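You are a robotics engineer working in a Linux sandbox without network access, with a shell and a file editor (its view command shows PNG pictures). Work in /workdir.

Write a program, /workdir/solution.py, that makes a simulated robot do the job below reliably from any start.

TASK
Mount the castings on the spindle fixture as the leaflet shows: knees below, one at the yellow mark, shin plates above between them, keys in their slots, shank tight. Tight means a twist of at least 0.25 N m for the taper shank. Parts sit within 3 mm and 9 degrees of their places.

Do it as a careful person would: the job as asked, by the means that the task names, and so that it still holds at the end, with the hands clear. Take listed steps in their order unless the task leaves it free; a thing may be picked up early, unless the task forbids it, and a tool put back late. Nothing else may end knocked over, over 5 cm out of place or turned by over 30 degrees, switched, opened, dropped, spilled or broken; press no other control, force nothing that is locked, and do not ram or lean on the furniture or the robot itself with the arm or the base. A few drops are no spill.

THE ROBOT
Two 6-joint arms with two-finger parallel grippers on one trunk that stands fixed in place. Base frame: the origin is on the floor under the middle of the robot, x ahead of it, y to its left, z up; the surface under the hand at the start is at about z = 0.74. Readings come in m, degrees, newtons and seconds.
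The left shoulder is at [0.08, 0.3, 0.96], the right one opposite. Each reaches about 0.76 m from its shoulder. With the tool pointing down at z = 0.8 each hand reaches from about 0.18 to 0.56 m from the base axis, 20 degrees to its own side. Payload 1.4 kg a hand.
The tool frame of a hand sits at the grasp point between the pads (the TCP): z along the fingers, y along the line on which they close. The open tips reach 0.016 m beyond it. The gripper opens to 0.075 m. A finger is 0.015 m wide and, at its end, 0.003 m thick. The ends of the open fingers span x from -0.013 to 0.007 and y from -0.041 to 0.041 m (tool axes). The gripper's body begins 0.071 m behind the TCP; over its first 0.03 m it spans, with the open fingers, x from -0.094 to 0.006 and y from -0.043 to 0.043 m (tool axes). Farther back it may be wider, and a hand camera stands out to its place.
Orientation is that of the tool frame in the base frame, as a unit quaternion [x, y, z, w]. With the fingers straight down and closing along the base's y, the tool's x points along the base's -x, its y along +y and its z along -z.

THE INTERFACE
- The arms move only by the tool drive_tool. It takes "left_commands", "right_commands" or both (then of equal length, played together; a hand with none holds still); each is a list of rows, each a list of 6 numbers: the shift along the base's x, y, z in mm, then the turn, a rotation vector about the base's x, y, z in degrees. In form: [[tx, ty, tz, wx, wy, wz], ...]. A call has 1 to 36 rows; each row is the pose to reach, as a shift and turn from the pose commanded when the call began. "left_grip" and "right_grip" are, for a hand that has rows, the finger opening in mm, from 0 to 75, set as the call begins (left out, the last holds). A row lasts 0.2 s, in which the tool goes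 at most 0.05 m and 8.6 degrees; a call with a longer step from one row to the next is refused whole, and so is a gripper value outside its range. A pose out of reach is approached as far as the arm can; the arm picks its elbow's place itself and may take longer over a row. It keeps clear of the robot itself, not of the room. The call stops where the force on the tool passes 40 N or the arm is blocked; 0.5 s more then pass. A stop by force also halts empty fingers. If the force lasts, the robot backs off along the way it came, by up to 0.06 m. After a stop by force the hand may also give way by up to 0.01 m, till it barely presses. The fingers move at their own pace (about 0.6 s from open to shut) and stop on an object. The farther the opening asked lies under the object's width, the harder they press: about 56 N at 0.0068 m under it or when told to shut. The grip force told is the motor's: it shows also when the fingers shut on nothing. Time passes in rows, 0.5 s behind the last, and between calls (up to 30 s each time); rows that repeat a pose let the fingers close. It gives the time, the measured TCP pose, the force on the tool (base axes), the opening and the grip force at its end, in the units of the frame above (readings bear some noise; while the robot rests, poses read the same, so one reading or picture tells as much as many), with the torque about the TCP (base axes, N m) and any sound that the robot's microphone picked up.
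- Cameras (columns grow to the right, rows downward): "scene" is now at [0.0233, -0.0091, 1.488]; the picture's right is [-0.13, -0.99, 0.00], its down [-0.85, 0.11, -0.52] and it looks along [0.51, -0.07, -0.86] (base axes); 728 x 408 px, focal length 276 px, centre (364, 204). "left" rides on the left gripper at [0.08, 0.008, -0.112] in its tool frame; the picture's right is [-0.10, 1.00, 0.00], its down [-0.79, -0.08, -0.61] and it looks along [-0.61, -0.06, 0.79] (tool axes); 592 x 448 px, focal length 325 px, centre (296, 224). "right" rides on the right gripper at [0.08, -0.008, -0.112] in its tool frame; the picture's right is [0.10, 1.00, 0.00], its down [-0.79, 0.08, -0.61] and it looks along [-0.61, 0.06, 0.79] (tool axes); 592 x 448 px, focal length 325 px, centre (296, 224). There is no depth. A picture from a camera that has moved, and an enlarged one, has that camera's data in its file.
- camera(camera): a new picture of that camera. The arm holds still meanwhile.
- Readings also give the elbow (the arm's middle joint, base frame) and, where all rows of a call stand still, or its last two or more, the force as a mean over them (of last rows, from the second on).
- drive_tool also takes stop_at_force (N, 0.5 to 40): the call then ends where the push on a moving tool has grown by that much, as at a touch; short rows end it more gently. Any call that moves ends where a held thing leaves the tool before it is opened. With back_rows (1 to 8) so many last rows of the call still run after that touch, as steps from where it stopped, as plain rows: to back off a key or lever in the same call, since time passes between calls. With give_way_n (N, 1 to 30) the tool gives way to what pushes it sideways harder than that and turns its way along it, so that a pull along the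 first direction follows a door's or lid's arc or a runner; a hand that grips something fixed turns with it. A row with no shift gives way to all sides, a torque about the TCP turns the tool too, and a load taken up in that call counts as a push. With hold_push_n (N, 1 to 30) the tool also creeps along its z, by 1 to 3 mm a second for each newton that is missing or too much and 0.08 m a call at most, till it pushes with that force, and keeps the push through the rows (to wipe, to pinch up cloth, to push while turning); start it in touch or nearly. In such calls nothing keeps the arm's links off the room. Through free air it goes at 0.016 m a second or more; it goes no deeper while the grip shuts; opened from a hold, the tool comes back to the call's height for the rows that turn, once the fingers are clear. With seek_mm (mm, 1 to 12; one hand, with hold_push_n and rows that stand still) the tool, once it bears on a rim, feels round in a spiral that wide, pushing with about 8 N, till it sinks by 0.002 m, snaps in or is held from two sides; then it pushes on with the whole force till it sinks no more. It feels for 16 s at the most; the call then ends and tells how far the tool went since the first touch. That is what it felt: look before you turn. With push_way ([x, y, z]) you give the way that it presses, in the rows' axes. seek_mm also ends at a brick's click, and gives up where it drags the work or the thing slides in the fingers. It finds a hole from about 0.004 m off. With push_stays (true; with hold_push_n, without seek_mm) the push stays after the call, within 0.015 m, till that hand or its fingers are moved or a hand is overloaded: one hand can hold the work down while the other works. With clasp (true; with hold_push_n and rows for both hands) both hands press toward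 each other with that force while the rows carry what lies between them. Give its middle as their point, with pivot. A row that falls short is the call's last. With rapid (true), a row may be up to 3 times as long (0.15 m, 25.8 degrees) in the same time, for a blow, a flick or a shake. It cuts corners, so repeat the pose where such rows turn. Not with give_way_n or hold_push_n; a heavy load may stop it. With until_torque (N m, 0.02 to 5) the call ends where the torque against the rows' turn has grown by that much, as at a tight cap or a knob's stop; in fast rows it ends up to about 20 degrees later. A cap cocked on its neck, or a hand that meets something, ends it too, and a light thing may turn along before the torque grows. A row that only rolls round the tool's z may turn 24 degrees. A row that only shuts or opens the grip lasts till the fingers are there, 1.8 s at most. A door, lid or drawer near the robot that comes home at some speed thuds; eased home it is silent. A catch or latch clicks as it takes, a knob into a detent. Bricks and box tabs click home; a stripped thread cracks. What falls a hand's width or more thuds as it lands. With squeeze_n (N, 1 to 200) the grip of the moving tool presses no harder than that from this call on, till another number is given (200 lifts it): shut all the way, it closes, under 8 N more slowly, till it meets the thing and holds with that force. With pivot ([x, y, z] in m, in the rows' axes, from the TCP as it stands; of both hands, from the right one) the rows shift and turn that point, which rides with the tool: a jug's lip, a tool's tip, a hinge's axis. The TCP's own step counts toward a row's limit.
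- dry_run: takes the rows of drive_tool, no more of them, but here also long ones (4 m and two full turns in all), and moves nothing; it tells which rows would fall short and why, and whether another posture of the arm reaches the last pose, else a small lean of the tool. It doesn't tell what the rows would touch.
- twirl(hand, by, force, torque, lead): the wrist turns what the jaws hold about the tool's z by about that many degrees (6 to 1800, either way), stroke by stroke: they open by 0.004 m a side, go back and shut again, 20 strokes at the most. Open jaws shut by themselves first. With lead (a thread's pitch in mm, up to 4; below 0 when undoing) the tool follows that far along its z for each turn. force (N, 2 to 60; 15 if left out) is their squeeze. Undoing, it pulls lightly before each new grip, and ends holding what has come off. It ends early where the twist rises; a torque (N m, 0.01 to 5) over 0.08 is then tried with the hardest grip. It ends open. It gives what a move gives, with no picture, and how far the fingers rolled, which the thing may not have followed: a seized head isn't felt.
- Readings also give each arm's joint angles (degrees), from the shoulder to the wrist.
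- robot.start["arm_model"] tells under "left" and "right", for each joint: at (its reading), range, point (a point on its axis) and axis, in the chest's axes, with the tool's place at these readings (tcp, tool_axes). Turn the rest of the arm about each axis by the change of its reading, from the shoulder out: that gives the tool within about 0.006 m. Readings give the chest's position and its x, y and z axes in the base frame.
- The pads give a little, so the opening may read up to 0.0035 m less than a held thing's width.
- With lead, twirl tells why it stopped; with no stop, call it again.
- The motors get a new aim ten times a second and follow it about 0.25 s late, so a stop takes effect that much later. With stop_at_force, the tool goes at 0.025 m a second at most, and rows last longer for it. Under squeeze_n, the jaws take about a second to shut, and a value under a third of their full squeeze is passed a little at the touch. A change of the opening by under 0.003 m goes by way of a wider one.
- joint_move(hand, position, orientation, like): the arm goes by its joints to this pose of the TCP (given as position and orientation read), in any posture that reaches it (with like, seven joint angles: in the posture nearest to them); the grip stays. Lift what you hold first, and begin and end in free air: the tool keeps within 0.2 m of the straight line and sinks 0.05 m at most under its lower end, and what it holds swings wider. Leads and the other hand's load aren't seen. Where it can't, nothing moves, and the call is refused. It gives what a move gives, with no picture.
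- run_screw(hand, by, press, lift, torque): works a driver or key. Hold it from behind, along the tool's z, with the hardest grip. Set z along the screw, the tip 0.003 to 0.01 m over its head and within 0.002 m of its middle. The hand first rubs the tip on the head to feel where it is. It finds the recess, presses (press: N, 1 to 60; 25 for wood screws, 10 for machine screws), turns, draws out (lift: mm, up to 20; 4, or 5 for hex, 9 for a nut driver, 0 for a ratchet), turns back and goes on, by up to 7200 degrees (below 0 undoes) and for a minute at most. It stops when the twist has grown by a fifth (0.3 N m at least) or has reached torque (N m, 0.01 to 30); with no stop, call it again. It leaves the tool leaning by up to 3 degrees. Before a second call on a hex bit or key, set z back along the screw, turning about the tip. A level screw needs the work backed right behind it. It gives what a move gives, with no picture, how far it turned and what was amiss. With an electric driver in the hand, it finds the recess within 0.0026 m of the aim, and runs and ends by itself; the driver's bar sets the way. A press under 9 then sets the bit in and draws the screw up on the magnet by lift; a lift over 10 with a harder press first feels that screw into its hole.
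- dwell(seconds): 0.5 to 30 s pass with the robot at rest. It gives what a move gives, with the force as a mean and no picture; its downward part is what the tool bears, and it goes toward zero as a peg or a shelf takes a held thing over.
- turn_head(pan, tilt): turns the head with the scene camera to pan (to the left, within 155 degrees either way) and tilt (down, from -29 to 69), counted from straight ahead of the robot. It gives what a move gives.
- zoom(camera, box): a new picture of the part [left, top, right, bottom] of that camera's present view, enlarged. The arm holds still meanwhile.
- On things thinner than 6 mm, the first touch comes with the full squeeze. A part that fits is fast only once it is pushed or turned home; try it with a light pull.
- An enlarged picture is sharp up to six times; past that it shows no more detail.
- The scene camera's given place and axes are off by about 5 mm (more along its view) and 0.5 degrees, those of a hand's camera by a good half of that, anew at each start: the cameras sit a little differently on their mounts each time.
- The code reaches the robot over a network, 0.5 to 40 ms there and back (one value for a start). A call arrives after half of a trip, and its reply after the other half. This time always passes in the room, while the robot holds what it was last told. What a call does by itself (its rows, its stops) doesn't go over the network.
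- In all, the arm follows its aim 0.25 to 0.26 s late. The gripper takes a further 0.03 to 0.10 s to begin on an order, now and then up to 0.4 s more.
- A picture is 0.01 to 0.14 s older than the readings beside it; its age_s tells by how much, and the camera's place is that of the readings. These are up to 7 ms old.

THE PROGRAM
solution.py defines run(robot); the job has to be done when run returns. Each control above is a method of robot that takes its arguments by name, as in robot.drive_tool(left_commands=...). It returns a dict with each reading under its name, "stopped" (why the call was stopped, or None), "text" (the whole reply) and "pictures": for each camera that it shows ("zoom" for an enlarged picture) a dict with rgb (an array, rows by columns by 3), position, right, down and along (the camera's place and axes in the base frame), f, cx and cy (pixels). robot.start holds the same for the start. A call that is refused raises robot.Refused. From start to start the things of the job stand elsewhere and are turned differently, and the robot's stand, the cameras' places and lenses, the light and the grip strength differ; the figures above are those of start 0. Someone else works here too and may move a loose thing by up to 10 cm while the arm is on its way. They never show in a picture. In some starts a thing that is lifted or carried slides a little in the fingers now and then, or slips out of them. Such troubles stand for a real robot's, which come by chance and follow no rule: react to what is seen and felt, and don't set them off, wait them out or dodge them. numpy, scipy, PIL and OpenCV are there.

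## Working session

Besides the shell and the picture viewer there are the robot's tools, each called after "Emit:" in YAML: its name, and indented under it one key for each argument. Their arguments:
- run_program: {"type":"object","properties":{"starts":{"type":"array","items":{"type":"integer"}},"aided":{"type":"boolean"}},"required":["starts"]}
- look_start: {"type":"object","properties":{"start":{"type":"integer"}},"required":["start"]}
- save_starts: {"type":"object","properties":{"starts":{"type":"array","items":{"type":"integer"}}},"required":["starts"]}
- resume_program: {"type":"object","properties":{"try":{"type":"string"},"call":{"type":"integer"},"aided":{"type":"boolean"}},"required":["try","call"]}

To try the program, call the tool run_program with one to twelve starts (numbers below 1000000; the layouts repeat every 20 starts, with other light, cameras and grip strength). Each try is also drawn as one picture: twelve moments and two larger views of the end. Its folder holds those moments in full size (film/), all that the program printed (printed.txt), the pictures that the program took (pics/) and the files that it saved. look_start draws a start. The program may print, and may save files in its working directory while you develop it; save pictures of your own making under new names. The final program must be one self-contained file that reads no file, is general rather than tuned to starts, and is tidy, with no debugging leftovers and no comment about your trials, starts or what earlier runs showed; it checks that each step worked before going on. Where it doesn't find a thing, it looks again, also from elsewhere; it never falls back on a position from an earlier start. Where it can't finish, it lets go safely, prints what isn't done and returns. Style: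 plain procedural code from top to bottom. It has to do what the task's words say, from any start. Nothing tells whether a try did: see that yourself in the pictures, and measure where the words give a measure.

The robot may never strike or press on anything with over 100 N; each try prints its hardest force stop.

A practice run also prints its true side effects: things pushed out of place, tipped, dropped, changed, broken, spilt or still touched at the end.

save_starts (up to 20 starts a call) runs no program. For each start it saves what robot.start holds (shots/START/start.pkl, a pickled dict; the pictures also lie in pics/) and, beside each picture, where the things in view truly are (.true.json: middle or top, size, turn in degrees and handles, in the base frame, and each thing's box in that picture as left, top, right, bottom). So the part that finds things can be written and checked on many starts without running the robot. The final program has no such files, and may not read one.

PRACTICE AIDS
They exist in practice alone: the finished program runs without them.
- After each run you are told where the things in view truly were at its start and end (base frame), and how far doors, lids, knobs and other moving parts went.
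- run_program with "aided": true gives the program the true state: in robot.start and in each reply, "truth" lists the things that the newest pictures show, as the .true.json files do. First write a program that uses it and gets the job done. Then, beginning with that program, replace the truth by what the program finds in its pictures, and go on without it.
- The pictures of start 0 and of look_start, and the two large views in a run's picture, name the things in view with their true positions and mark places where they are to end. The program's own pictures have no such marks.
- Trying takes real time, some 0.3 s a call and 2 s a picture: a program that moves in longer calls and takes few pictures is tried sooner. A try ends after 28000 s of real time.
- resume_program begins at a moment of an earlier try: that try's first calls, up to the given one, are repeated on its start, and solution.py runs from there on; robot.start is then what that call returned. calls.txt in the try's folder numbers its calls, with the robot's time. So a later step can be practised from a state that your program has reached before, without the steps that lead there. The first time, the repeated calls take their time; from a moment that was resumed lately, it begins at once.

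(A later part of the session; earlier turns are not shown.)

```bash
cd /workdir && cat src/00_head.py src/10_geom.py src/20_kin.py src/30_mesh.py src/40_parts.py src/45_hand.py
```

```text
import functools
import itertools

import cv2
import numpy as np
from scipy.linalg import block_diag
from scipy.spatial import cKDTree
from scipy.spatial.transform import Rotation

RAD = np.pi / 180
X, Y, Z = np.eye(3)
HANDS = ("left", "right")
TABLE = 740.0

PARTS = []      # what has been found, the fixture first: each with its kind and its pose T
CLUTTER = []    # points on the other things that stand on the table
ARMS = {}       # for each hand: its readings, its command, and what is known of its errors


# ---------------------------------------------------------------- poses (4 x 4 matrices, mm)

def rot(vector):
    return cv2.Rodrigues(np.asarray(vector, float))[0]


def rotvec(R):
    return Rotation.from_matrix(R[..., :3, :3]).as_rotvec()


def pose(p=(0, 0, 0), R=None):
    T = np.eye(4)
    T[:3, 3] = p
    if R is not None:
        T[:3, :3] = R
    return T


def turn(axis, degrees, p=(0, 0, 0)):
    return pose(p, rot(np.asarray(axis) * degrees * RAD))


def inv(T):
    return pose(-T[:3, :3].T @ T[:3, 3], T[:3, :3].T)


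def apply(T, points):
    return np.asarray(points) @ T[:3, :3].T + T[:3, 3]


def shifted(T, by):
    return pose(T[:3, 3] + by, T[:3, :3])


def norm(v):
    return np.linalg.norm(v, axis=-1)


def unit(v):
    return v / np.maximum(norm(v), 1e-9)[..., None]
# ---------------------------------------------------------------- the arms' kinematics

UPPER_ARM, FOREARM, FOREARM_KINK = 264.0, np.hypot(245, 60), np.arctan2(60, 245)
SHOULDER_OUT, WRIST, TOOL = 20.0, 74.0, np.array([44.0, 0.0, 166.3])
ROOT = {"left": np.array([60.0, 300.0, 960.0]), "right": np.array([60.0, -300.0, 960.0])}
SIDE = {"left": -1, "right": 1}
LIMITS = np.array([[-148, 173], [-88, 118], [2, 175], [-88, 88], [2, 178], [-118, 118]]) * RAD


def links(hand, q):
    """The frames of the six joints and of the tool."""
    s = SIDE[hand]
    steps = (pose(ROOT[hand], rot(Z * s * q[0])), pose(X * SHOULDER_OUT, rot(Y * q[1])),
             pose(Z * UPPER_ARM, rot(Y * q[2])), pose((-60, 0, 245), rot(Y * q[3])),
             pose(Z * WRIST, rot(X * s * (q[4] - np.pi / 2))), pose(R=rot(Z * s * q[5])), pose(TOOL))
    return list(itertools.accumulate(steps, np.matmul))


def forward(hand, q):
    return links(hand, q)[-1]


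def inverse(hand, T):
    """Joint angles for tool poses, and by how many degrees they stay inside the arm's range."""
    s, R = SIDE[hand], T[..., :3, :3]
    w = T[..., :3, 3] - R @ TOOL - ROOT[hand]
    pan = np.arctan2(w[..., 1], w[..., 0])
    c, n = np.cos(pan)[..., None], np.sin(pan)[..., None]
    ahead, aside = c * R[..., 0, :] + n * R[..., 1, :], c * R[..., 1, :] - n * R[..., 0, :]
    pitch = np.arctan2(ahead[..., 2], R[..., 2, 2]) % (2 * np.pi)
    swing = np.arcsin(np.clip(-aside[..., 2], -1, 1))
    roll = np.arctan2(aside[..., 0], aside[..., 1])
    out = np.hypot(w[..., 0], w[..., 1]) - SHOULDER_OUT - WRIST * np.sin(pitch)
    up = w[..., 2] - WRIST * np.cos(pitch)
    bend = np.arccos(np.clip((out ** 2 + up ** 2 - UPPER_ARM ** 2 - FOREARM ** 2) / (2 * UPPER_ARM * FOREARM), -1, 1))
    lift = np.arctan2(out, up) - np.arctan2(FOREARM * np.sin(bend), UPPER_ARM + FOREARM * np.cos(bend))
    elbow = bend + FOREARM_KINK
    q = np.stack([s * pan, lift, elbow, pitch - lift - elbow, np.pi / 2 + s * swing, s * roll], -1)
    room = np.minimum(q - LIMITS[:, 0], LIMITS[:, 1] - q).min(-1)
    return q, np.minimum(room / RAD - 3, (bend / RAD - 14) / 2)


def arm_line(hand, T):
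    """Points along the arm from the wrist to the elbow, for tool poses."""
    q = inverse(hand, T)[0]
    pan, lift, pitch = SIDE[hand] * q[..., :1], q[..., 1:2], q[..., 1:4].sum(-1, keepdims=True)
    out = np.cos(pan) * X + np.sin(pan) * Y
    elbow = ROOT[hand] + out * (SHOULDER_OUT + UPPER_ARM * np.sin(lift)) + Z * UPPER_ARM * np.cos(lift)
    wrist = T[..., :3, 3] - T[..., :3, :3] @ TOOL
    hinge = wrist - WRIST * (out * np.sin(pitch) + Z * np.cos(pitch))
    return np.stack([wrist, (wrist + hinge) / 2, *np.linspace(hinge, elbow, 7)], -2)


# ---------------------------------------------------------------- shapes

def loft(rings):
    """Triangles that join closed rings of equally many points."""
    a = np.asarray(rings, float)
    b = np.roll(a, -1, 1)
    return np.concatenate([np.stack([a[:-1], b[:-1], b[1:]], 2), np.stack([a[:-1], b[1:], a[1:]], 2)]).reshape(-1, 3, 3)


def lathe(profile, sides=32, phase=0):
    a = np.arange(sides) * 2 * np.pi / sides + phase * RAD
    return loft([np.c_[r * np.cos(a), r * np.sin(a), np.full(sides, z)] for r, z in profile])


def block(profile):
    return loft([[(x, y, z), (-x, y, z), (-x, -y, z), (x, -y, z)] for x, y, z in profile])


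def box(low, high):
    x, y, z = np.subtract(high, low) / 2
    return block([(0, 0, -z), (x, y, -z), (x, y, z), (0, 0, z)]) + np.add(low, high) / 2


def thinned(points, step):
    return points[np.unique(np.floor(points / step), axis=0, return_index=True)[1]]


def solid(pieces, step=1.2, crease=38):
    """A shape: its triangles, points on its skin, and points on its edges with the two faces that meet there."""
    faces = np.concatenate(pieces)
    normal = np.cross(faces[:, 1] - faces[:, 0], faces[:, 2] - faces[:, 0])
    real, random = norm(normal) > 1e-6, np.random.default_rng(0)
    patches = np.repeat(faces, np.ceil(norm(normal) / 5).astype(int), 0)
    skin = np.einsum("ij,ijk->ik", random.dirichlet((1, 1, 1), len(patches)), patches)
    faces, normal = faces[real], unit(normal[real])
    corners, index = np.unique(faces.reshape(-1, 3).round(4) + 0.0, axis=0, return_inverse=True)
    index = index.reshape(-1, 3)
    sides = np.sort(np.stack([index, np.roll(index, -1, 1)], 2).reshape(-1, 2), 1)
    order = np.lexsort(sides.T)
    twin = np.flatnonzero((sides[order[1:]] == sides[order[:-1]]).all(1))
    one, other = normal[order[twin] // 3], normal[order[twin + 1] // 3]
    a, b = corners[sides[order[twin]].T]
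    flat = (one * other).sum(1)
    sharp = flat < np.cos(crease * RAD)
    count = np.floor(norm(b - a) / step + random.random(len(a))).astype(int) * (flat < 0.99999)
    edge = np.repeat(np.arange(len(a)), count)
    along = (np.arange(len(edge)) - (np.cumsum(count) - count)[edge] + 0.5) / count[edge]
    middle = (corners.min(0) + corners.max(0)) / 2
    return dict(faces=faces, normal=normal, corners=corners, middle=middle, radius=norm(corners - middle).max(),
                points=a[edge] + (b - a)[edge] * along[:, None], way=unit(b - a)[edge],
                one=one[edge], other=other[edge], sharp=sharp[edge], skin=thinned(np.r_[corners, skin], 3))
# ---------------------------------------------------------------- the parts (mm, origin in the middle of the underside)

def ring(inner, outer, height, chamfer):
    return [lathe([(inner, 0), (outer - chamfer, 0), (outer, chamfer), (outer, height - chamfer),
                   (outer - chamfer, height), (inner, height), (inner, 0)])]


def fixture_pieces():
    heads = [lathe([(5.2, 10), (5.2, 11.2), (0, 11.2)], 12) + (x, y, 0) for x in (-70.2, 70.2) for y in (-70.2, 70.2)]
    return [box((-85, -85, 1), (85, 85, 9.8)), *heads,
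            lathe([(63, 9.8), (62, 9.8), (62, 21.2), (19.9, 21.2), (19.9, 28), (0, 28)], 48),
            lathe([(10, 28), (9.24, 28), (9.24, 158), (6.3, 163.3), (0, 163.3)], 6),
            lathe([(4.6, 163.3), (4.6, 191.2), (4, 192.2), (0, 192.2)], 16)]


def tray_pieces():
    cup = lathe([(13.7, 8), (12.7, 8), (12.7, 23), (5.6, 23), (5.6, 8)], 20)
    return [box((-80, -128, 0), (80, 128, 8)), *(cup + (x, y, 0) for x, y, _ in CUPS)]


def deck_pieces():
    arm = box((15, -8.9, 0), (55.5, 8.9, 13.5))
    pocket = block([(0, 0, 0), (13.85, 16.47, 0), (13.85, 16.47, 17.5), (10.5, 12.85, 17.5), (10.5, 12.85, 3.8), (0, 0, 3.8)])
    return [lathe([(9.53, 0), (20.96, 0), (20.96, 25), (9.53, 25), (9.53, 0)], 6),
            *(apply(turn(Z, a), piece) for a in (0, 120, 240) for piece in (arm, pocket + X * POCKET_RADIUS))]


def bush_pieces():
    slot, floor = 2.38, 27.9
    angles = np.linspace(1, -1, 7) * np.arccos(slot / 5.86)
    bore = 5.86 * np.c_[np.cos(angles), -np.sin(angles)]
    wall = np.array([(slot, -12), (9.5, -12), (9.5, -4), (9.5, 0), (9.5, 4), (9.5, 12), (slot, 12)])
    halves = [np.c_[points[[0, *range(7), 6]], [min(z, floor)] + [z] * 7 + [min(z, floor)]] for points, z in
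              ((wall * 0, 0), (wall, 0), (wall, floor), (wall, 34), (bore, 34), (bore, floor), (bore, 10), (bore * 0, 10))]
    return [loft([np.r_[half, half * (-1, -1, 1)] for half in halves])]


def stem_pieces(top):
    key = lathe([(0, -8.7), (1.6, -8.7), (1.6, 8.7), (0, 8.7)], 10)
    return [lathe([(0, 0), (3.5, 0), (5, 1.5), *top], 16), apply(turn(X, 90, (0, 0, 18.3)), key)]


def knee_pieces():
    """A shell that is round outside and boxed inside, with its notch towards +x, on a keyed stem."""
    s = np.array([0, 0.12, 0.4, 0.7, 1, 1.25, 1.5, 1.75, 2, 2.25, 2.5, 2.93, 3, 3.25, 3.5, 3.75, 4, 4.4, 4.8, 5])
    inner = np.c_[np.interp(s, range(6), [-18.4, -18.4, -7.8, 6.5, 20, 20]), np.interp(s, range(6), [-11.3, 5.8, 17, 17, 7.5, -6])]
    thickness = (24 - norm(inner)) * np.r_[0.52, np.ones(18), 0.63]
    widths, notches = [14.8, 18.5, 24.4] + [25.3] * 15 + [24.4, 16.1], [0] * 12 + [7.2] + [6.2] * 5 + [8.25, 11.1]
    sections = []
    for p, t, width, notch, groove in zip(inner, thickness, widths, notches, np.minimum(2 * s, 2)):
        drop = np.r_[t * np.array([0.9, 0.21, 0.04]) if notch else groove * np.array([1, 0.9, 0.5]), t * np.array([0, 0.02, 0.15, 0.9, 1, 1])]
        x, z = (p + unit(p) * (t - drop)[:, None]).T
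        sections.append(np.c_[x, notch + (width - notch) * np.array([0, 0.08, 0.25, 0.55, 0.78, 0.93, 1, 1, 0]), z + 42])
    first, last = (np.where([1, 0, 1], section[-1], section) for section in (sections[0], sections[-1]))
    half = loft([first, *sections, last])
    half = half[(half[..., 1] > 0).any(1)]
    return [half[:, ::-1], half * (1, -1, 1), *stem_pieces([(5, 60)])]


def shin_pieces():
    """A plate with its notch towards +x, on a keyed stem."""
    r = np.array([13.1, 14.25, 15.8, 19.8, 23.9, 25.6, 27.3, 28.6, 29.6, 29.5, 28.9, 27.6, 25.9, 24, 22.1, 20.65, 19.5, 18.75, 18.5])
    r, a = np.r_[r, r[-2:0:-1]], np.arange(36) * 10 * RAD
    edge = np.c_[r * np.cos(a) - 0.95, r * np.sin(a)]
    rim = edge - 2 * unit(np.roll(edge, -1, 0) - np.roll(edge, 1, 0))[:, ::-1] * (1, -1)
    layers = ((edge * 0, 39.7), (edge, 39.7), (edge, 44), (rim, 44), (rim, 42.8), (rim * 0, 42.8))
    return [loft([np.c_[points, np.full(36, z)] for points, z in layers]), *stem_pieces([(5, 28.5), (6.8, 39.7)])]


POCKET_RADIUS = 69.0
CUPS = [(x, y, 8) for x in (-40, 40) for y in (-85, 0, 85)]
MARK = np.array([-76.0, 0, 10])
SHAPES = dict(fixture=solid(fixture_pieces(), 1.6), tray=solid(tray_pieces(), 2), deck=solid(deck_pieces()),
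              bush=solid(bush_pieces(), 0.8), knee=solid(knee_pieces(), 1, 180), shin=solid(shin_pieces(), 0.8),
              spacer=solid(ring(10.4, 14, 65, 0), 0.8), collar=solid(ring(10.3, 21, 22, 0), 0.8),
              flange=solid(ring(5.8, 27, 11, 0), 0.8),
              shank=solid([lathe([(5.4, 0), (20.7, 0), (20.7, 19.5), (18.3, 20), (16.3, 50), (12.5, 50), (12.5, 22), (5.4, 22), (5.4, 0)])], 0.8))
COUNT = dict(fixture=1, tray=1, deck=2, flange=1, shank=1, collar=1, spacer=1, shin=3, knee=3, bush=6)
CASTINGS = ("knee", "shin")


def symmetries(kind):
    """The motions that leave a part as it is."""
    count = dict(fixture=1, tray=2, deck=3, bush=2, knee=1, shin=1).get(kind, 24)
    turns = np.array([turn(Z, 360 * k / count) for k in range(count)])
    flip = turn(X, 180, 2 * SHAPES[kind]["middle"])
    return np.r_[turns, flip @ turns] if kind in ("spacer", "collar", "flange") else turns


def things(parts):
    return [(SHAPES[part["kind"]], part["T"]) for part in parts]


def middle(part):
    return apply(part["T"], SHAPES[part["kind"]]["middle"])


def apart_from(*parts):
    return [other for other in PARTS if not any(other is part for part in parts)]


# ---------------------------------------------------------------- the gripper (tool axes) and the room it needs

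def finger_piece():
    stations = ((-68, -94, 20.3), (-54, -94, 20.3), (-47, -69, 18.6), (-29, -44, 11.7), (-16, -33, 6.8), (16, -6, 2.5))
    rings = [[(6.5 + z / 92, thick, z), (back, thick, z), (back, 0, z), (6.5 + z / 92, 0, z)] for z, back, thick in stations]
    return loft([[np.mean(rings[0], 0)] * 4, *rings, [np.mean(rings[-1], 0)] * 4])


FINGERS = solid([finger_piece()]), solid([(finger_piece() * (1, -1, 1))[:, ::-1]])
PALM = solid([box((-94, -43, -86), (6, 43, -68)), box((-92, -14, -108), (-70, 14, -85)),
              lathe([(0, -150), (28, -150), (28, -86)], 12) - (44, 0, 0)], 3)
CAMERA = solid([apply(turn(Y, -38, (84, 0, -117)), box((-14, -20, -14), (14, 20, 14))),
                apply(turn(Y, -8, (30, 0, -125)), box((-50, -8, -5), (50, 8, 5)))], 3)
FINGER_POINTS = np.r_[thinned(FINGERS[0]["skin"][FINGERS[0]["skin"][:, 2] > -20], 6), thinned(FINGERS[0]["skin"], 16)]
BODY_POINTS = np.r_[thinned(PALM["skin"], 17), thinned(CAMERA["skin"], 13)]
ARM_RADIUS = 40
BALL = ARM_RADIUS * unit(np.random.default_rng(0).normal(size=(60, 3)))


def gripper_things(T, opening):
    return [(FINGERS[0], T @ pose(Y * opening / 2)), (FINGERS[1], T @ pose(-Y * opening / 2)), (PALM, T)]


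def placed(T, points):
    return points @ T[..., :3, :3].swapaxes(-1, -2) + T[..., None, :3, 3]


def finger_points(opening):
    points = FINGER_POINTS + Y * np.asarray(opening)[..., None, None] / 2
    return np.concatenate([points, points * (1, -1, 1)], -2)


def arm_points(hand, T, opening):
    return np.r_[apply(T, np.r_[finger_points(opening), BODY_POINTS]), (arm_line(hand, T)[:, None] + BALL).reshape(-1, 3)]


def obstacles(parts, *more):
    return cKDTree(np.concatenate([*(apply(T, shape["skin"]) for shape, T in things(parts)), *CLUTTER, *more]), balanced_tree=False)


def gap(points, tree, most):
    """How far each set of points keeps from the obstacles and the table."""
    return np.minimum(tree.query(points, distance_upper_bound=most)[0].min(-1), np.minimum(points[..., 2].min(-1) - TABLE + 4, most))


def clearances(hand, T, fingers, tree, most=20):
    """The gaps that the fingers and the rest of the arm keep, for tool poses."""
    arm = gap(arm_line(hand, T), tree, ARM_RADIUS + most) - ARM_RADIUS
    return gap(placed(T, fingers), tree, most), np.minimum(gap(placed(T, BODY_POINTS), tree, most), arm)
```

```bash
cd /workdir && cat src/50_vision.py src/55_find.py
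```

```text
# ---------------------------------------------------------------- matching shapes to pictures

def project(view, points):
    c = apply(inv(view["T"]), points)
    return view["centre"] + view["f"] * c[..., :2] / np.maximum(c[..., 2:], 1)


def inside(view, pixels, margin=3):
    return ((pixels > margin) & (pixels < np.array(view["rgb"].shape[1::-1]) - 1 - margin)).all(-1)


def hidden(eye, points, things):
    """Which points lie behind one of the things, each a shape and its pose."""
    out = np.zeros(len(points), bool)
    for shape, T in things:
        e = apply(inv(T), eye)
        rays, to_middle = (points - eye) @ T[:3, :3], shape["middle"] - e
        reach = norm(rays)
        ahead = np.clip(rays @ to_middle / reach, 0, reach)
        near = np.flatnonzero(~out & (norm(rays * (ahead / reach)[:, None] - to_middle) < shape["radius"]))
        if len(near):
            faces = shape["faces"] - e
            cones = np.linalg.inv(faces[(faces[:, 0] * shape["normal"]).sum(1) < -0.01]).astype("f4")
            rays = (rays * (1 - 0.7 / reach)[:, None])[near].astype("f4")
            a, b, c = (rays @ cones[:, :, k].T for k in range(3))
            out[near] = ((np.minimum(np.minimum(a, b), c) > 1e-4) & (a + b + c > 1)).any(1)
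    return out


def outline(view, things, others=(), most=700):
    """Points and directions of those edges of the things that show in the view."""
    eye, points, ways = view["T"][:3, 3], [], []
    for shape, T in things:
        rays = apply(inv(T), eye) - shape["points"]
        one, other = np.einsum("ij,ij->i", rays, shape["one"]) > 0, np.einsum("ij,ij->i", rays, shape["other"]) > 0
        shows = (one != other) | (shape["sharp"] & one)
        points.append(apply(T, shape["points"][shows]))
        ways.append(shape["way"][shows] @ T[:3, :3].T)
    points, ways = np.concatenate(points), np.concatenate(ways)
    keep = np.flatnonzero(inside(view, project(view, points)) & (abs((unit(points - eye) * ways).sum(1)) < 0.97))
    keep = np.random.default_rng(0).permutation(keep)[:most * 2]
    keep = keep[~hidden(eye, points[keep], [*things, *others])][:most]
    return points[keep], ways[keep]


def across(view, points, ways):
    """Pixels of edge points, and the unit normals of their edges in the picture."""
    pixels = project(view, points)
    return pixels, unit(project(view, points + 0.1 * ways) - pixels)[..., ::-1] * (1, -1)


def reduced(view, level):
    """The view at half its size for each level, with its gradients."""
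    if level not in view["levels"]:
        rgb = np.sqrt(view["rgb"].astype("f4") + 10) * 21
        for _ in range(level):
            rgb = cv2.pyrDown(rgb)
        rgb = cv2.GaussianBlur(rgb, (0, 0), 0.5 if level else 0.9)
        gx, gy = cv2.Scharr(rgb, -1, 1, 0) / 32, cv2.Scharr(rgb, -1, 0, 1) / 32
        best = (gx ** 2 + gy ** 2).argmax(2)[..., None]
        slope = np.concatenate([np.take_along_axis(g, best, 2) for g in (gx, gy)], 2)
        view["levels"][level] = dict(rgb=rgb, slope=slope, f=view["f"] / 2 ** level, centre=view["centre"] / 2 ** level)
    view["levels"][level].update(T=view["T"], hands=view["hands"])
    return view["levels"][level]


def level_for(view, point, mm_a_pixel):
    return int(np.clip(np.round(np.log2(mm_a_pixel * view["f"] / norm(point - view["T"][:3, 3]))), 0, 3))


def edge_offsets(view, pixels, normals, span):
    """How far along each normal the picture has edges, and how clear these are."""
    steps = np.arange(-span - 3, span + 4)
    at = (pixels[:, None] + normals[:, None] * steps[:, None]).astype("f4")
    tangent = (normals[:, None, ::-1] * (1.5, -1.5)).astype("f4")
    g = sum(cv2.remap(view["slope"], at + k * tangent, None, cv2.INTER_LINEAR) for k in (-1, 0, 1)) / 3
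    m = abs((g * normals[:, None]).sum(2))
    left, mid, right = m[:, 2:-4], m[:, 3:-3], m[:, 4:-2]
    rise = np.maximum(mid - np.minimum(m[:, :-6], m[:, 6:]) - 0.3, 0)
    peak = (mid > left) & (mid >= right) & (mid > 0.92 * norm(g[:, 3:-3]))
    offsets = steps[3:-3] + peak * 0.5 * (right - left) / np.maximum(2 * mid - left - right, 1e-6)
    return offsets, peak * rise / (rise + 0.8)


def moved(D, things):
    return [(shape, D @ T) for shape, T in things]


def about(centre, change):
    """The motion that shifts the centre by change[:3] and turns about it by change[3:]."""
    R = rot(change[3:])
    return pose(centre + change[:3] - R @ centre, R)


def spread(side, up, lean, twist):
    return np.diag([side, side, up, lean * RAD, lean * RAD, twist * RAD])


def align(views, things, doubt, others=(), centre=None, scales=(0.8, 0.35, 0.15), first=np.zeros(6)):
    """Moves the things as one, within the doubt, until their edges lie on those of the views.

    Gives the motion, the share of the edges that were found, and how firmly they fix the motion.
    Outlines may look a little swollen or shrunk: that is a seventh unknown beside the motion."""
    centre = apply(things[-1][1], things[-1][0]["middle"]) if centre is None else centre
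    doubt = block_diag(doubt, 0.25)
    amount, share, firm = np.r_[first, 0], 0.0, np.zeros((7, 7))
    for scale in scales:
        change, found = doubt[:6] @ amount, []
        for full in views:
            view = reduced(full, level_for(full, centre, scale))
            points, ways = outline(view, moved(about(centre, change), things), [*others, *view["hands"]])
            if len(points) > 8:
                pixels, normals = across(view, points, ways)
                pull = np.stack([((project(view, points + 0.01 * e) - pixels) * normals).sum(1) * 100 for e in (X, Y, Z)], 1)
                trust = 1 / (0.3 ** 2 + (0.12 * norm(pull)) ** 2) / max(len(points) / 40, 4)
                arms = points - centre - change[:3]
                found.append((np.c_[pull, np.cross(arms, pull), (arms * pull).sum(1) / norm(points.std(0))], trust,
                              *edge_offsets(view, pixels, normals, 5)))
        if not found:
            break
        J, trust, offsets, clear = map(np.concatenate, zip(*found))
        A, first = J @ doubt, amount
        for width in (2.5, 2.0, 1.6, 1.3, 1.0, 1.0, 0.8, 0.8, 0.8):
            votes = clear * np.exp(-0.5 * ((offsets - (A @ (amount - first))[:, None]) / width) ** 2)
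            total = votes.sum(1) + 1e-9
            weight = trust * total / (total + 0.15)
            aim = (votes * offsets).sum(1) / total + A @ first
            amount = np.linalg.solve((A.T * weight) @ A + np.eye(len(amount)), A.T @ (weight * aim))
        share = (clear * np.exp(-0.5 * ((offsets - (A @ (amount - first))[:, None]) / 1.3) ** 2)).max(1).mean()
        firm = (J.T * weight) @ J
    return about(centre, doubt[:6] @ amount), share, (firm - np.outer(firm[6], firm[6]) / (firm[6, 6] + 16))[:6, :6]


def edge_maps(view):
    """For eight directions, how near each pixel is to an edge of that direction."""
    if "maps" not in view:
        gx, gy = view["slope"][..., 0], view["slope"][..., 1]
        size = np.hypot(gx, gy)
        rise = np.maximum(size - 0.7 * cv2.morphologyEx(size, cv2.MORPH_OPEN, np.ones((5, 5))) - 0.3, 0)
        clear = (cv2.Canny((gx * 20).astype("i2"), (gy * 20).astype("i2"), 12, 24, L2gradient=True) > 0) * rise / (rise + 1.2)
        angle = np.arctan2(gy, gx) * 8 / np.pi
        maps = []
        for k in range(8):
            ridge = (clear * (abs((angle - k + 4) % 8 - 4) < 0.95)).astype("f4")
            rings = [cv2.dilate(ridge, cv2.getStructuringElement(cv2.MORPH_ELLIPSE, (n, n))) for n in (3, 5)]
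            maps.append(0.2 * ridge + 0.4 * rings[0] + 0.4 * rings[1])
        view["maps"] = np.pad(maps, ((0, 0), (1, 1), (1, 1)))
    return view["maps"]


def edge_scores(view, points, ways, shifts):
    """The share of the edge points that the view shows, for each of the shifts in space."""
    maps = edge_maps(view)
    pixels, normals = across(view, points, ways)
    k = np.round(np.arctan2(normals[:, 1], normals[:, 0]) * 8 / np.pi).astype(int) % 8
    p, s = apply(inv(view["T"]), points).astype("f4"), (shifts @ view["T"][:3, :3]).astype("f4")
    depth = np.maximum(p[:, 2] + s[:, 2:], 1) / np.float32(view["f"])
    u, v = (np.clip((p[:, i] + s[:, i:i + 1]) / depth + np.float32(view["centre"][i] + 1.5), 0, maps.shape[2 - i] - 1).astype("i4")
            for i in (0, 1))
    return maps[k, v, u].mean(1)


def grid(reach, step, axes=(X, Y)):
    k = np.arange(-int(reach / step), int(reach / step) + 1) * step
    shifts = np.stack(np.meshgrid(k, k), -1).reshape(-1, 2)
    return shifts[norm(shifts) <= reach] @ np.array(axes)


def search(view, things, reach, others=(), level=False):
    """The shift, across the view or level, that best lays the things on the view's edges, and its score."""
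    points, ways = outline(view, things, others, 120 if level else 400)
    if len(points) < 12:
        return np.eye(4), 0.0
    ray = points.mean(0) - view["T"][:3, 3]
    right = unit(np.cross(view["T"][:3, 1], ray))
    shifts = grid(reach, 1.5 * norm(ray) / view["f"], (X, Y) if level else (right, np.cross(unit(ray), right)))
    scores = edge_scores(view, points, ways, shifts)
    best = np.argmax(scores * (1 - 0.12 * (norm(shifts) / reach) ** 2))
    return pose(shifts[best]), scores[best]
# ---------------------------------------------------------------- finding the parts on the table

def on_level(view, pixels, z):
    """Where the rays through the pixels come down to the height z."""
    rays = np.c_[(pixels - view["centre"]) / view["f"], np.ones(len(pixels))] @ view["T"][:3, :3].T
    return view["T"][:3, 3] + rays * (z - view["T"][2, 3]) / rays[:, 2:]


def stitched(tiles):
    """Two rows of three enlargements as one view, with their exposures evened out."""
    def join(a, b):
        return np.concatenate([a, b * np.median(a[-2:].sum(0) / (b[:2].sum(0) + 0.1), 0)])
    rows = [functools.reduce(join, [tile["rgb"].astype("f4").swapaxes(0, 1) for tile in tiles[k:k + 3]]).swapaxes(0, 1) for k in (0, 3)]
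    return dict(tiles[0], rgb=join(*rows), levels={})


def covered(view, parts, grow):
    """The pixels that the parts account for: all of a small part, the edges of one that may bear others."""
    mask = np.zeros(view["rgb"].shape[:2], "u1")
    for shape, T in things(parts) + view["hands"]:
        if shape is SHAPES["tray"] or shape is SHAPES["fixture"]:
            mask[tuple(project(view, outline(view, [(shape, T)], (), 3000)[0]).round().astype(int).T[::-1])] = 1
        else:
            for face in project(view, apply(T, shape["faces"])).round().astype("i4"):
                cv2.fillConvexPoly(mask, face, 1)
    return cv2.dilate(mask, np.ones((grow, grow))) > 0


def patches(view, kind, known):
    """Patches of the kind's colour, or else of edges, that the known parts don't account for."""
    red, green, blue = cv2.split(view["rgb"] / np.median(view["rgb"][::8, ::8], (0, 1)))
    yellow = np.minimum(red, green) > 1.15 * blue
    mask = dict(fixture=yellow, tray=red > 1.25 * green, deck=blue > 1.12 * red).get(kind, norm(view["slope"]) > 6)
    mask = cv2.morphologyEx((mask & ~covered(view, known, 5)).astype("u1"), cv2.MORPH_CLOSE, np.ones((9, 9)))
    count, labels, stats, _ = cv2.connectedComponentsWithStats(mask)
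    solid_mask = cv2.morphologyEx(mask, cv2.MORPH_OPEN, np.ones((3, 3))) > 0
    found = []
    for k in np.flatnonzero(stats[1:, 4] > 25) + 1:
        patch = labels == k
        foreign = patch[[0, -1]].any() or (patch & yellow).sum() > 300
        found.append((np.argwhere(patch & solid_mask)[:, ::-1], foreign))
    return found


def spots(full, kind, known):
    """Places within reach where a part of this kind may be, and whether something foreign shows there."""
    view, shape, found = reduced(full, 1), SHAPES[kind], []
    for pixels, foreign in patches(view, kind, known):
        points = on_level(view, pixels, TABLE + (MARK if kind == "fixture" else shape["middle"])[2])
        points = points[(points[:, 0] > 215) & (points[:, 0] < 800) & (abs(points[:, 1]) < 750)]
        while len(points) > 25:
            centre = points[points[:, 0].argmin()]
            for _ in range(4):
                near = norm(points - centre) < (shape["radius"] + 8 if kind in ("tray", "deck") else 30)
                centre = points[near].mean(0)
            if near.sum() > (300 if kind in ("tray", "deck") else 30):
                found.append((near.sum() * np.linalg.eigvalsh(np.cov(points[near].T))[1], centre, foreign))
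            points = points[~near]
    return [spot[1:] for spot in sorted(found, key=lambda spot: -spot[0])]


def resting(kind, R, spot, known):
    """The pose of a part that is turned by R and rests with its middle over the spot."""
    ground = TABLE
    for part in known:
        half, top = dict(fixture=((85, 85), 10), tray=((80, 128), 8)).get(part["kind"], ((0, 0), 0))
        if (abs(apply(inv(part["T"]), spot)[:2]) < half).all():
            ground = TABLE + top
    shape = SHAPES[kind]
    return pose((*(spot - R @ shape["middle"])[:2], ground - (shape["corners"] @ R[2]).min()), R)


def attitudes(kind, fallen):
    """The ways in which a part may be turned: upright, or else lying in any other way."""
    step = dict(fixture=8, tray=5, deck=6).get(kind, 15)
    if not fallen:
        return [rot(Z * a * RAD) for a in range(0, 360 // len(symmetries(kind)), step)]
    if kind in ("knee", "shin"):
        ups = [(lean, way) for lean in range(40, 181, 20) for way in np.linspace(0, 360, int(18 * np.sin(lean * RAD)) + 2)[1:]]
    else:
        ups = dict(bush=[(90, 0), (90, 90), (180, 0)], deck=[(180, 0)], shank=[(90, 0), (180, 0)]).get(kind, [(90, 0)])
    return [rot(Z * a * RAD) @ rot(Y * lean * RAD) @ rot(Z * way * RAD) for lean, way in ups for a in range(0, 360, step)]


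def likeness(full, part, share, known):
    """The share of a part's edges that were found, less where its shade or its place speak against it."""
    view = reduced(full, 1)
    points = outline(view, things([part]), (), 200)[0]
    free = ~hidden(view["T"][:3, 3], points, things(known) + view["hands"])
    if free.sum() < 15 or any(norm(middle(part) - middle(other)) < 18 for other in known if other["kind"] != "tray"):
        return 0.0
    u, v = project(view, 0.75 * points[free] + 0.25 * points[free].mean(0)).round().astype(int).T
    shade = np.percentile(view["rgb"][v, u, 1], 70) / np.median(view["rgb"][::8, ::8, 1])
    return share * min(1, 0.4 + 1.2 * free.mean()) - 0.25 * (part["kind"] == "bush" and shade < 1.1)


def matches(views, kind, places, known, turns):
    """Parts of this kind as they fit the views near the places, the best first."""
    shape, others = SHAPES[kind], things(known)
    large, fits = shape["radius"] > 60, []
    for view in views:
        coarse = reduced(view, level_for(view, places[0], 2.6 if large else 1.3))
        coarse = dict(coarse, maps=np.where(np.pad(covered(coarse, known, 3), 1), np.float32(0.3), edge_maps(coarse)))
        trials = []
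        for spot in places:
            here = []
            for R in turns:
                T = pose(spot - R @ MARK, R) if kind == "fixture" else resting(kind, R, spot, known)
                D, score = search(coarse, [(shape, T)], 40 if len(turns) < 100 else 28, level=True)
                here.append((score, D @ T))
            trials += sorted(here, key=lambda trial: -trial[0])[:2 + len(turns) // 50]
        for share, T in sorted(trials, key=lambda trial: -trial[0])[:30]:
            T = resting(kind, T[:3, :3], apply(T, shape["middle"]), [] if large else known)
            doubt = spread(5, 1, 0.2, 10) if T[2, 2] > 0.99 and len(views) == 1 else spread(5, 5, 12, 12)
            for used, scales in (([view], (2.6 if large else 1.3, 1.3)), (views, (2.6, 1.3)[len(views) == 1:] + (0.7, 0.7))):
                D, share, _ = align(used, [(shape, T)], doubt, others, scales=scales)
                T = D @ T
            fits.append(dict(kind=kind, T=T))
            fits[-1]["score"] = max(likeness(each, fits[-1], share, known) for each in views)
    return sorted(fits, key=lambda part: -part["score"])


def find(view, kind, count, known):
    """Up to so many more upright parts of this kind in the view."""
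    found, sure = [], dict(tray=0.4).get(kind, 0.59)
    for foreign, enough in ((False, sure), (True, sure), (False, sure if kind == "knee" else 0.78 * sure)):
        places = [spot for spot, amid in spots(view, kind, known + found) if amid == foreign] if len(found) < count else []
        for part in matches([view], kind, places, known + found, attitudes(kind, False)) if places else ():
            if len(found) < count and part["score"] > enough and all(
                    norm(middle(part) - middle(other)) > 0.8 * SHAPES[kind]["radius"] for other in found):
                found.append(part)
    return found


def clutter(full, known):
    """Points on the near sides of the foreign things at the back of the table."""
    view, feet = reduced(full, 1), [np.zeros((0, 3))]
    for pixels, foreign in patches(view, None, known):
        if foreign and len(pixels) > 800 and pixels[:, 1].mean() < len(view["rgb"]) / 2:
            lowest = pixels[::-1][np.unique(pixels[::-1, 0], return_index=True)[1]]
            feet.append(on_level(view, lowest[::3] - (0, 3), TABLE))
    return np.concatenate([foot + (0.15 * z, 0, z) for foot in feet for z in range(0, 200, 6)])
```

```bash
cd /workdir && cat src/60_plan.py src/65_arm.py
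```

```text
# ---------------------------------------------------------------- choosing grasps, and stops on the way to change them

# Ways to hold a part: directions in which the tool may lean, a point of the part, its x and z on the pads,
# the part's width there, the height that the fingers stay above, and a cost.
STEM_HOLD = (range(0, 360, 45), (0, 0, 8), (0, 9), 10, None, 1)
HOLDS = dict(
    deck=[((0, 180), (33, 0, 6), (0, 11), 17.8, 1.5, 0), ((0, 180), (67, 0, 7), (0, 10), 33, 1.5, 1.5)],
    bush=[((0,), (0, 0, 26), (-1, 7), 24, 17.5, 0), ((90,), (0, 0, 26), (-1, 7), 19, 17.5, 0),
          ((0,), (0, 0, 25), (0, 17), 24, None, 3), ((90,), (0, 0, 25), (0, 17), 19, None, 3),
          ((0,), (0, 0, 8), (0, 11), 24, None, 2), ((90,), (0, 0, 8), (0, 11), 19, None, 2)],
    knee=[((0, 180), (0, 0, 44), (-3, 13), 50.6, None, 0), ((90, 270), (0, 0, 42), (-8, -10), 48, None, 1), STEM_HOLD],
    shin=[((0, 180), (1.5, 0, 42), (-3, 4), 59, None, 0), ((90, 270), (-1, 0, 42), (-9, -12), 36.8, None, 0), STEM_HOLD],
    spacer=[((0,), (0, 0, 50), (-2, 4), 28, None, 0), ((0,), (0, 0, 45), (0, 9), 28, None, 1)],
    collar=[((0,), (0, 0, 11), (0, 9), 42, 4, 0)],
    flange=[((0,), (0, 0, 4), (3, 13), 54, 1.5, 0)],
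    shank=[((0,), (0, 0, 10), (1, 10), 41.4, 5, 0)])
STOP_COST, HANDOVER_COST = 3.0, 7.0


@functools.cache
def grasps(kind):
    """Tool poses in the part's axes, with the width and the cost of each."""
    tree, found = cKDTree(SHAPES[kind]["skin"]), []
    for ways, point, (x, z), width, floor, cost in HOLDS[kind]:
        for way, lean in itertools.product(ways, [*range(-170, 20, 10), *range(20, 60, 5), *range(60, 181, 10)]):
            G = turn(Z, way, point) @ turn(Y, 180 - lean) @ pose((-x, 0, -z))
            if floor is not None and abs(lean) < 70:
                G = shifted(G, Z * max(floor - apply(G, FINGER_POINTS)[:, 2].min(), 0))
            if tree.query(apply(G, np.r_[finger_points(width + 7), finger_points(width + 16), BODY_POINTS]))[0].min() > 2.5:
                found.append((G, width, cost))
    return tuple(map(np.array, zip(*found)))


def opening_for(width, twist=0):
    return np.minimum(width + 16 + 0.7 * abs(twist), 75)


def shortfall(value, least, ample):
    return np.where(value < least, np.inf, np.maximum((ample - value) / (ample - least), 0) ** 2)


def stroke_costs(hand, tools, openings, rise, tree):
    """How awkward it is to go straight down to each of the tool poses; infinite where it can't be done."""
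    heights = [pose(Z * z) for z in np.linspace(0, rise, int(rise / 40) + 2 if rise else 1)]
    q, room = inverse(hand, tools)
    room = np.minimum(room, inverse(hand, heights[-1] @ tools)[1])
    costs = 4 * shortfall(room, 0, 12) + 0.3 * (q[:, 4] - np.pi / 2) ** 2 + 0.1 * q[:, 5] ** 2
    tight = np.where(placed(tools, BODY_POINTS[::8])[..., 2].min(1) < TABLE, np.inf, 0)
    for up in heights:
        k = np.flatnonzero(np.isfinite(costs + tight))
        fingers, body = clearances(hand, up @ tools[k], finger_points(openings[k]), tree)
        tight[k] = np.maximum(tight[k], 2 * shortfall(fingers, 2.5, 7) + 4 * shortfall(body, 6, 20))
    return costs + tight


def access(kind, site, tree, twists=(0,)):
    """For each hand and grasp at a site: the least cost, the pose of the part to grasp it as, and the opening.

    A part that stands free may be grasped askew by one of the twists: the closing fingers turn it."""
    G, widths, _ = grasps(kind)
    centre = apply(site["T"], SHAPES[kind]["middle"])
    poses = np.concatenate([about(centre, np.r_[0, 0, 0, 0, 0, a * RAD]) @ site["T"] @ symmetries(kind) for a in twists])
    askew = np.repeat(twists, len(poses) // len(twists))[:, None]
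    tools, openings = (poses[:, None] @ G).reshape(-1, 4, 4), opening_for(widths, askew)
    costs = np.array([stroke_costs(hand, tools, openings.ravel(), site["rise"], tree).reshape(len(poses), -1) for hand in HANDS])
    costs = costs + abs(askew) / 4
    best = costs.argmin(1)
    return costs.min(1), poses[best], openings[best, np.arange(len(G))]


def site_on(support, offset, depth, rise):
    """A place for a part on or in another: it goes in by the depth, and comes down from the height rise."""
    return dict(T=support["T"] @ offset, support=support, offset=offset, depth=depth, rise=rise)


def stops(part, others, tree):
    """Sites where the part can be left in order to grasp it anew."""
    fixture = others[0]["T"][:3, 3]
    if part["kind"] in CASTINGS:
        holes = [(other, cup, 15) for other in others if other["kind"] == "tray" for cup in CUPS]
        holes += [(other, (0, 0, 17.3), 16.7) for other in others if other["kind"] == "bush" and other.get("mounted")]
        taken = np.array([middle(other) for other in others if other["kind"] in CASTINGS])
        free = [hole for hole in holes if norm(taken - apply(hole[0]["T"], hole[1]) - 25 * Z).min() > 58]
        return [site_on(support, turn(Z, a, point), depth, 45) for support, point, depth in free
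                for a in range(0, 360, 30) if a % 180 or support["kind"] == "tray"]
    need = SHAPES[part["kind"]]["radius"] + 15
    places = grid(300, 20) + (fixture[0] - 120, 0, TABLE)
    places = places[(places[:, 0] > fixture[0] - 160) & (places[:, 0] < fixture[0] + 40)]
    room = np.minimum(tree.query(places + 8 * Z)[0], need + 40)
    merit = np.where(room > need, 3 * room - abs(places[:, 1]) - places[:, 0], -np.inf)
    sites = []
    while len(sites) < 12 and np.isfinite(merit.max()):
        place = places[merit.argmax()]
        merit[norm(places - place) < 70] = -np.inf
        sites += [dict(T=turn(Z, a, place), support=None, depth=0, rise=45) for a in (0, 45, 90, 135)]
    return sites


def handovers(kind, held, tree):
    """The costs of each hand's grasps if the part comes from the other hand, with that hand's grasp and the part's pose."""
    G, widths, _ = grasps(kind)
    poses = [pose((350, 0, 1040), R) for R in Rotation.random(150, 0).as_matrix()]
    reach = np.array([[4 * shortfall(inverse(hand, T @ G)[1], 5, 20) for T in poses] for hand in HANDS])
    takers = placed(G, np.concatenate([finger_points(opening_for(widths)), np.tile(BODY_POINTS, (len(G), 1, 1))], 1))
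    costs, ways = np.full(held.shape, np.inf), {}
    for giver, g in zip(*np.nonzero(held < held.min() + 3)):
        apart = np.full(len(G), np.inf)
        k = np.flatnonzero(G[:, :3, 2] @ G[g, :3, 2] < -0.15)
        giving = cKDTree(apply(G[g], np.r_[finger_points(opening_for(widths[g])), BODY_POINTS]))
        apart[k] = 3 * shortfall(giving.query(takers[k], distance_upper_bound=20)[0].min(1), 5, 20)
        total = held[giver, g] + reach[giver, :, g, None] + reach[1 - giver] + apart
        for j in np.flatnonzero(total.min(0) < costs[1 - giver]):
            costs[1 - giver, j], ways[1 - giver, j] = total[:, j].min(), (g, poses[total[:, j].argmin()])
    return costs + HANDOVER_COST, ways


def next_move(part, goal, others, tree, direct):
    """The first move of the cheapest way to bring the part to the goal, or None."""
    kind = part["kind"]
    G, widths, grasp_costs = grasps(kind)
    twists = (0, -12, 12, -24, 24) if kind in ("bush", "knee") else (0,)
    held, starts, openings = access(kind, dict(T=part["T"], rise=45), tree, twists)
    held = held + grasp_costs + part.get("shun", 0)
    arrive, ends, _ = access(kind, goal, tree)
    options = [(arrive, ends, goal)]
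    if not direct and np.isfinite(held).any():
        between = [(*access(kind, site, tree)[:2], site) for site in stops(part, others, tree)]
        for _ in range(3):
            onward = np.min([costs for costs, _, _ in options], 0) + grasp_costs
            options[1:] = [(costs + STOP_COST + (costs + onward).min(), poses, site) for costs, poses, site in between]
    onward, ways = np.array([costs for costs, _, _ in options]), {}
    total = held + onward
    if not direct and np.isfinite(held).any() and part["T"][2, 2] < 0.8:
        passed, passes = handovers(kind, held, tree)
        if (passed + grasp_costs + onward).min() < total.min():
            total, ways = passed + grasp_costs + onward, passes
    if not np.isfinite(total).any():
        return None
    k, h, g = np.unravel_index(total.argmin(), total.shape)
    move = dict(cost=total.min(), part=part, site=options[k][2], end=options[k][1][h, g], placer=HANDS[h])
    if ways:
        move["handover"] = dict(G=G[g], width=widths[g], T=ways[h, g][1])
        h, g = 1 - h, ways[h, g][0]
    return dict(move, hand=HANDS[h], grasp=(h, g), G=G[g], width=widths[g], start=starts[h, g], opening=openings[h, g])


def best_move(kind, goal):
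    """The cheapest next move of a loose part towards the goal. Parts that the growing stack would shut in go first."""
    loose = [part for part in PARTS if part["kind"] == kind and not part.get("mounted")]
    close = [norm(part["T"][:2, 3] - PARTS[0]["T"][:2, 3]) < 110 + SHAPES[kind]["radius"] for part in loose]
    moves = []
    for urgent, direct in itertools.product((True, False), repeat=2):
        for part in [part for part, is_close in zip(loose, close) if is_close == urgent]:
            others = apart_from(part)
            moves += filter(None, [next_move(part, goal, others, obstacles(others), direct)])
        if any(move["cost"] < (STOP_COST + 2 if direct else 12) for move in moves):
            break
    return min(moves, key=lambda move: move["cost"], default=None)


# ---------------------------------------------------------------- where the hands truly are

# The unknown errors of an arm: offset, sag under gravity and backlash of each joint, the pose of its base,
# the place of its tool, and a small rest that changes from pose to pose.
OFFSET, SAG, BACKLASH, BASE, TIP, REST = slice(0, 6), slice(6, 12), slice(12, 18), slice(18, 24), slice(24, 27), slice(27, 33)
ERROR_SPREAD = np.r_[np.array([0.8, 0.6, 1, 2, 2, 2.5, 0, 0.15, 0.5, 0.5, 0.8, 0.4, 0.15, 0.04, 0.03, 0.04, 0.1, 0.1]) * RAD,
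                     8, 8, 2, 0.2 * RAD, 0.2 * RAD, 0, 2, 2, 2, np.diag(spread(0.7, 0.7, 0.2, 0.2))]


def joint_terms(hand, q):
    """How each joint moves the tool, and the torque of the arm's weight on it."""
    frames, s = links(hand, q), SIDE[hand]
    axes = np.array([T[:3, :3] @ axis for T, axis in zip(frames, (Z * s, Y, Y, Y, X * s, Z * s))])
    p = np.array([T[:3, 3] for T in frames])
    centres = np.array([p[0], (p[1] + p[2]) / 2, (p[2] + p[3]) / 2, apply(frames[3], (0, 0, 55)), p[4], apply(frames[5], (5, 0, 75))])
    weights = np.array([0, 1.4, 1.0, 0.47, 0.4, 0.7]) * 9.81e-3
    torque = [-weights[j:] @ (centres[j:] - p[j]) @ np.cross(Z, axes[j]) for j in range(6)]
    return np.c_[np.cross(axes, p[6] - p[:6]), axes].T, np.array(torque)


def true_pose(hand, T):
    """Where the tool is when it reads T."""
    arm, q = ARMS[hand], inverse(hand, T)[0]
    e = arm["error"]
    q = q + e[OFFSET] + e[SAG] * joint_terms(hand, q)[1] + e[BACKLASH] * arm["play"]
    T = about(ROOT[hand], e[BASE]) @ forward(hand, q) @ pose(e[TIP])
    return about(T[:3, 3], e[REST]) @ T


def joints_for(hand, T):
    """The joint readings at which the tool truly is at T, or as near as it gets."""
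    arm = ARMS[hand]
    e = arm["error"]
    q = inverse(hand, inv(about(ROOT[hand], e[BASE])) @ about(T[:3, 3], -e[REST]) @ T @ pose(-e[TIP]))[0]
    q = q - e[OFFSET] - e[SAG] * joint_terms(hand, q)[1] - e[BACKLASH] * arm["play"]
    q[2] = max(q[2], FOREARM_KINK + 8 * RAD)
    return np.clip(q, *LIMITS.T)


def tool(hand):
    return true_pose(hand, ARMS[hand]["read"])


def error_effect(hand):
    """How each of the errors shifts and turns the tool where it is now."""
    arm, T = ARMS[hand], tool(hand)
    J, torque = joint_terms(hand, inverse(hand, T)[0])
    base = np.eye(6)
    base[:3, 3:] = np.cross(np.eye(3), T[:3, 3] - ROOT[hand]).T
    return np.c_[J, J * torque, J * arm["play"], base, np.r_[T[:3, :3], np.zeros((3, 3))], np.eye(6)]


def difference(T, start):
    """The shift and the turn that lead from the start to T."""
    return np.r_[T[:3, 3] - start[:3, 3], rotvec(T[:3, :3] @ start[:3, :3].T)]


def changed(T, change):
    return about(T[:3, 3], change) @ T


def reading(reply, hand):
    return pose(np.array(reply[hand + "_position"]) * 1000, Rotation.from_quat(reply[hand + "_orientation"]).as_matrix())


def take_readings(reply, hand, path):
    """Notes where a hand got to along the path of commands; what it holds went with it."""
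    arm, T = ARMS[hand], reading(reply, hand)
    q = inverse(hand, np.array([arm["read"], *path, T]))[0]
    q[1:-1] += q[-1] - q[-2]
    step = difference(T, arm["read"])
    for change in np.diff(q if norm(step[:3]) > 8 else q[[0, -1]], axis=0):
        arm["play"] = np.clip(arm["play"] - change / (0.3 * RAD), -1, 1)
    keep = np.ones(len(ERROR_SPREAD))
    keep[REST] = 0.95 * np.exp(-norm(step[:3]) / 200 - norm(step[3:]) / 0.7)
    arm["error"] = arm["error"] * keep
    arm["doubt"] = arm["doubt"] * np.outer(keep, keep) + np.diag((1 - keep ** 2 + 1e-5) * ERROR_SPREAD ** 2)
    arm.update(read=T, opening=reply[hand + "_grip_width"] * 1000, twist=reply[hand + "_moment"][2])
    if arm["part"]:
        arm["part"]["T"] = tool(hand) @ arm["hold"]


# ---------------------------------------------------------------- moving

def drive(robot, hand, path, grip=None, **options):
    """Sends a hand along commanded poses. False if it was stopped."""
    arm = ARMS[hand]
    if grip is not None:
        options[hand + "_grip"] = float(grip)
    for k in range(0, len(path), 36):
        rows = [(difference(T, arm["command"]) / (1, 1, 1, RAD, RAD, RAD)).tolist() for T in path[k:k + 36]]
        reply = robot.drive_tool(**{hand + "_commands": rows}, **options)
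        take_readings(reply, hand, path[k:k + 36])
        if reply["stopped"] or "out of reach" in reply["text"]:
            arm["command"] = arm["read"]
            return False
        arm["command"] = path[k:k + 36][-1]
    return True


def paced(poses, pace):
    """Rows through the poses, at most so many mm apart, that start and end gently."""
    steps = np.array([difference(b, a) for a, b in zip(poses, poses[1:])])
    marks = np.r_[0, np.cumsum(np.maximum(norm(steps[:, :3]) / pace, norm(steps[:, 3:]) / (7.5 * RAD)) + 1e-6)]
    count = int(marks[-1] + 2.3)
    speeds = np.minimum(1, np.minimum(np.arange(count) + 1.5, np.arange(count, 0, -1)) / 2.5)
    at = np.interp(np.cumsum(speeds) / speeds.sum() * marks[-1], marks, np.arange(len(marks))) - 1e-9
    return [changed(poses[int(a)], steps[int(a)] * (a % 1)) for a in at]


def command_for(hand, q):
    """The pose to command so that the soft joints come to rest at q."""
    return changed(forward(hand, q), ARMS[hand]["trim"])


def glide(robot, hand, T, pace=12, grip=None, **options):
    return drive(robot, hand, paced([ARMS[hand]["command"], command_for(hand, joints_for(hand, T))], pace), grip, **options)


def trim(hand, T, gain=0.9):
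    """Learns from a miss of the pose T how far the tool trails its command."""
    limit = np.diag(spread(5, 5, 2, 2))
    ARMS[hand]["trim"] = np.clip(ARMS[hand]["trim"] + gain * np.clip(difference(T, tool(hand)), -2 * limit, 2 * limit), -3 * limit, 3 * limit)


def settle(robot, hand, T, within, tries=3):
    """Corrects the tool until it is so near to T; gives how far off it stays."""
    for _ in range(tries):
        if norm(difference(T, tool(hand))[:3]) > within:
            trim(hand, T)
            glide(robot, hand, T, 4)
    return norm(difference(T, tool(hand))[:3])


def other(hand):
    return HANDS[hand == "left"]


def route(hand, T, opening):
    """Joint angles on a short way to T that keeps clear of everything, and by how much it fails to."""
    arm, start = ARMS[hand], tool(hand)
    tree = obstacles(apart_from(arm["part"]), arm_points(other(hand), tool(other(hand)), ARMS[other(hand)]["opening"]))
    probes = finger_points(max(opening, arm["opening"]))
    if arm["part"]:
        probes = np.r_[probes, apply(arm["hold"], thinned(SHAPES[arm["part"]["kind"]]["skin"], 9))]
    vias = [[np.clip(inverse(hand, shifted(end, up * Z - back * unit((end[:3, 3] - ROOT[hand]) * (1, 1, 0))))[0], *LIMITS.T)
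             for up, back in ((0, 0), (35, 8), (80, 20), (150, 50), (230, 110), (30, 60), (90, 130))] for end in (start, T)]
    ways = [np.array([vias[0][0], a, b, vias[1][0]]) for a, b in itertools.product(*vias)]
    spans = [norm(np.diff(way, axis=0) * (450, 350, 300, 200, 170, 100)) for way in ways]
    best = (np.inf, None, None)
    for span, way in sorted(zip(spans, ways), key=lambda pair: pair[0].sum()):
        if span.sum() < best[0]:
            q = np.concatenate([np.linspace(a, b, int(length / 25) + 2)[1:] for a, b, length in zip(way, way[1:], span)])
            tools = np.array([forward(hand, each) for each in [way[0], *q]])
            gaps = np.array(clearances(hand, tools, probes, tree, 25))
            wanted = np.minimum(*(gaps[:, [k]] + 0.3 * norm(tools[:, :3, 3] - tools[k, :3, 3]) for k in (0, -1)))
            lack = np.maximum(1 - (gaps + 1) / np.clip(wanted, 3, 25), 0)
            cost = span.sum() + 1500 * lack.max() ** 2 + 100 * (lack ** 2).sum()
            if cost < best[0]:
                best = (cost, tools[1:], lack.max())
    return best[1:]


def travel(robot, hand, T, grip=None):
    """Takes a hand through free air to T."""
    arm = ARMS[hand]
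    for _ in range(3):
        way, lack = route(hand, T, grip or 0)
        log("travel", hand, T[:3, 3], "lack", lack)
        path = paced([arm["command"], *(command_for(hand, joints_for(hand, each)) for each in way)], 24 if arm["part"] else 34)
        if drive(robot, hand, path, grip) or norm(difference(T, tool(hand))[:3]) < 25:
            break
```

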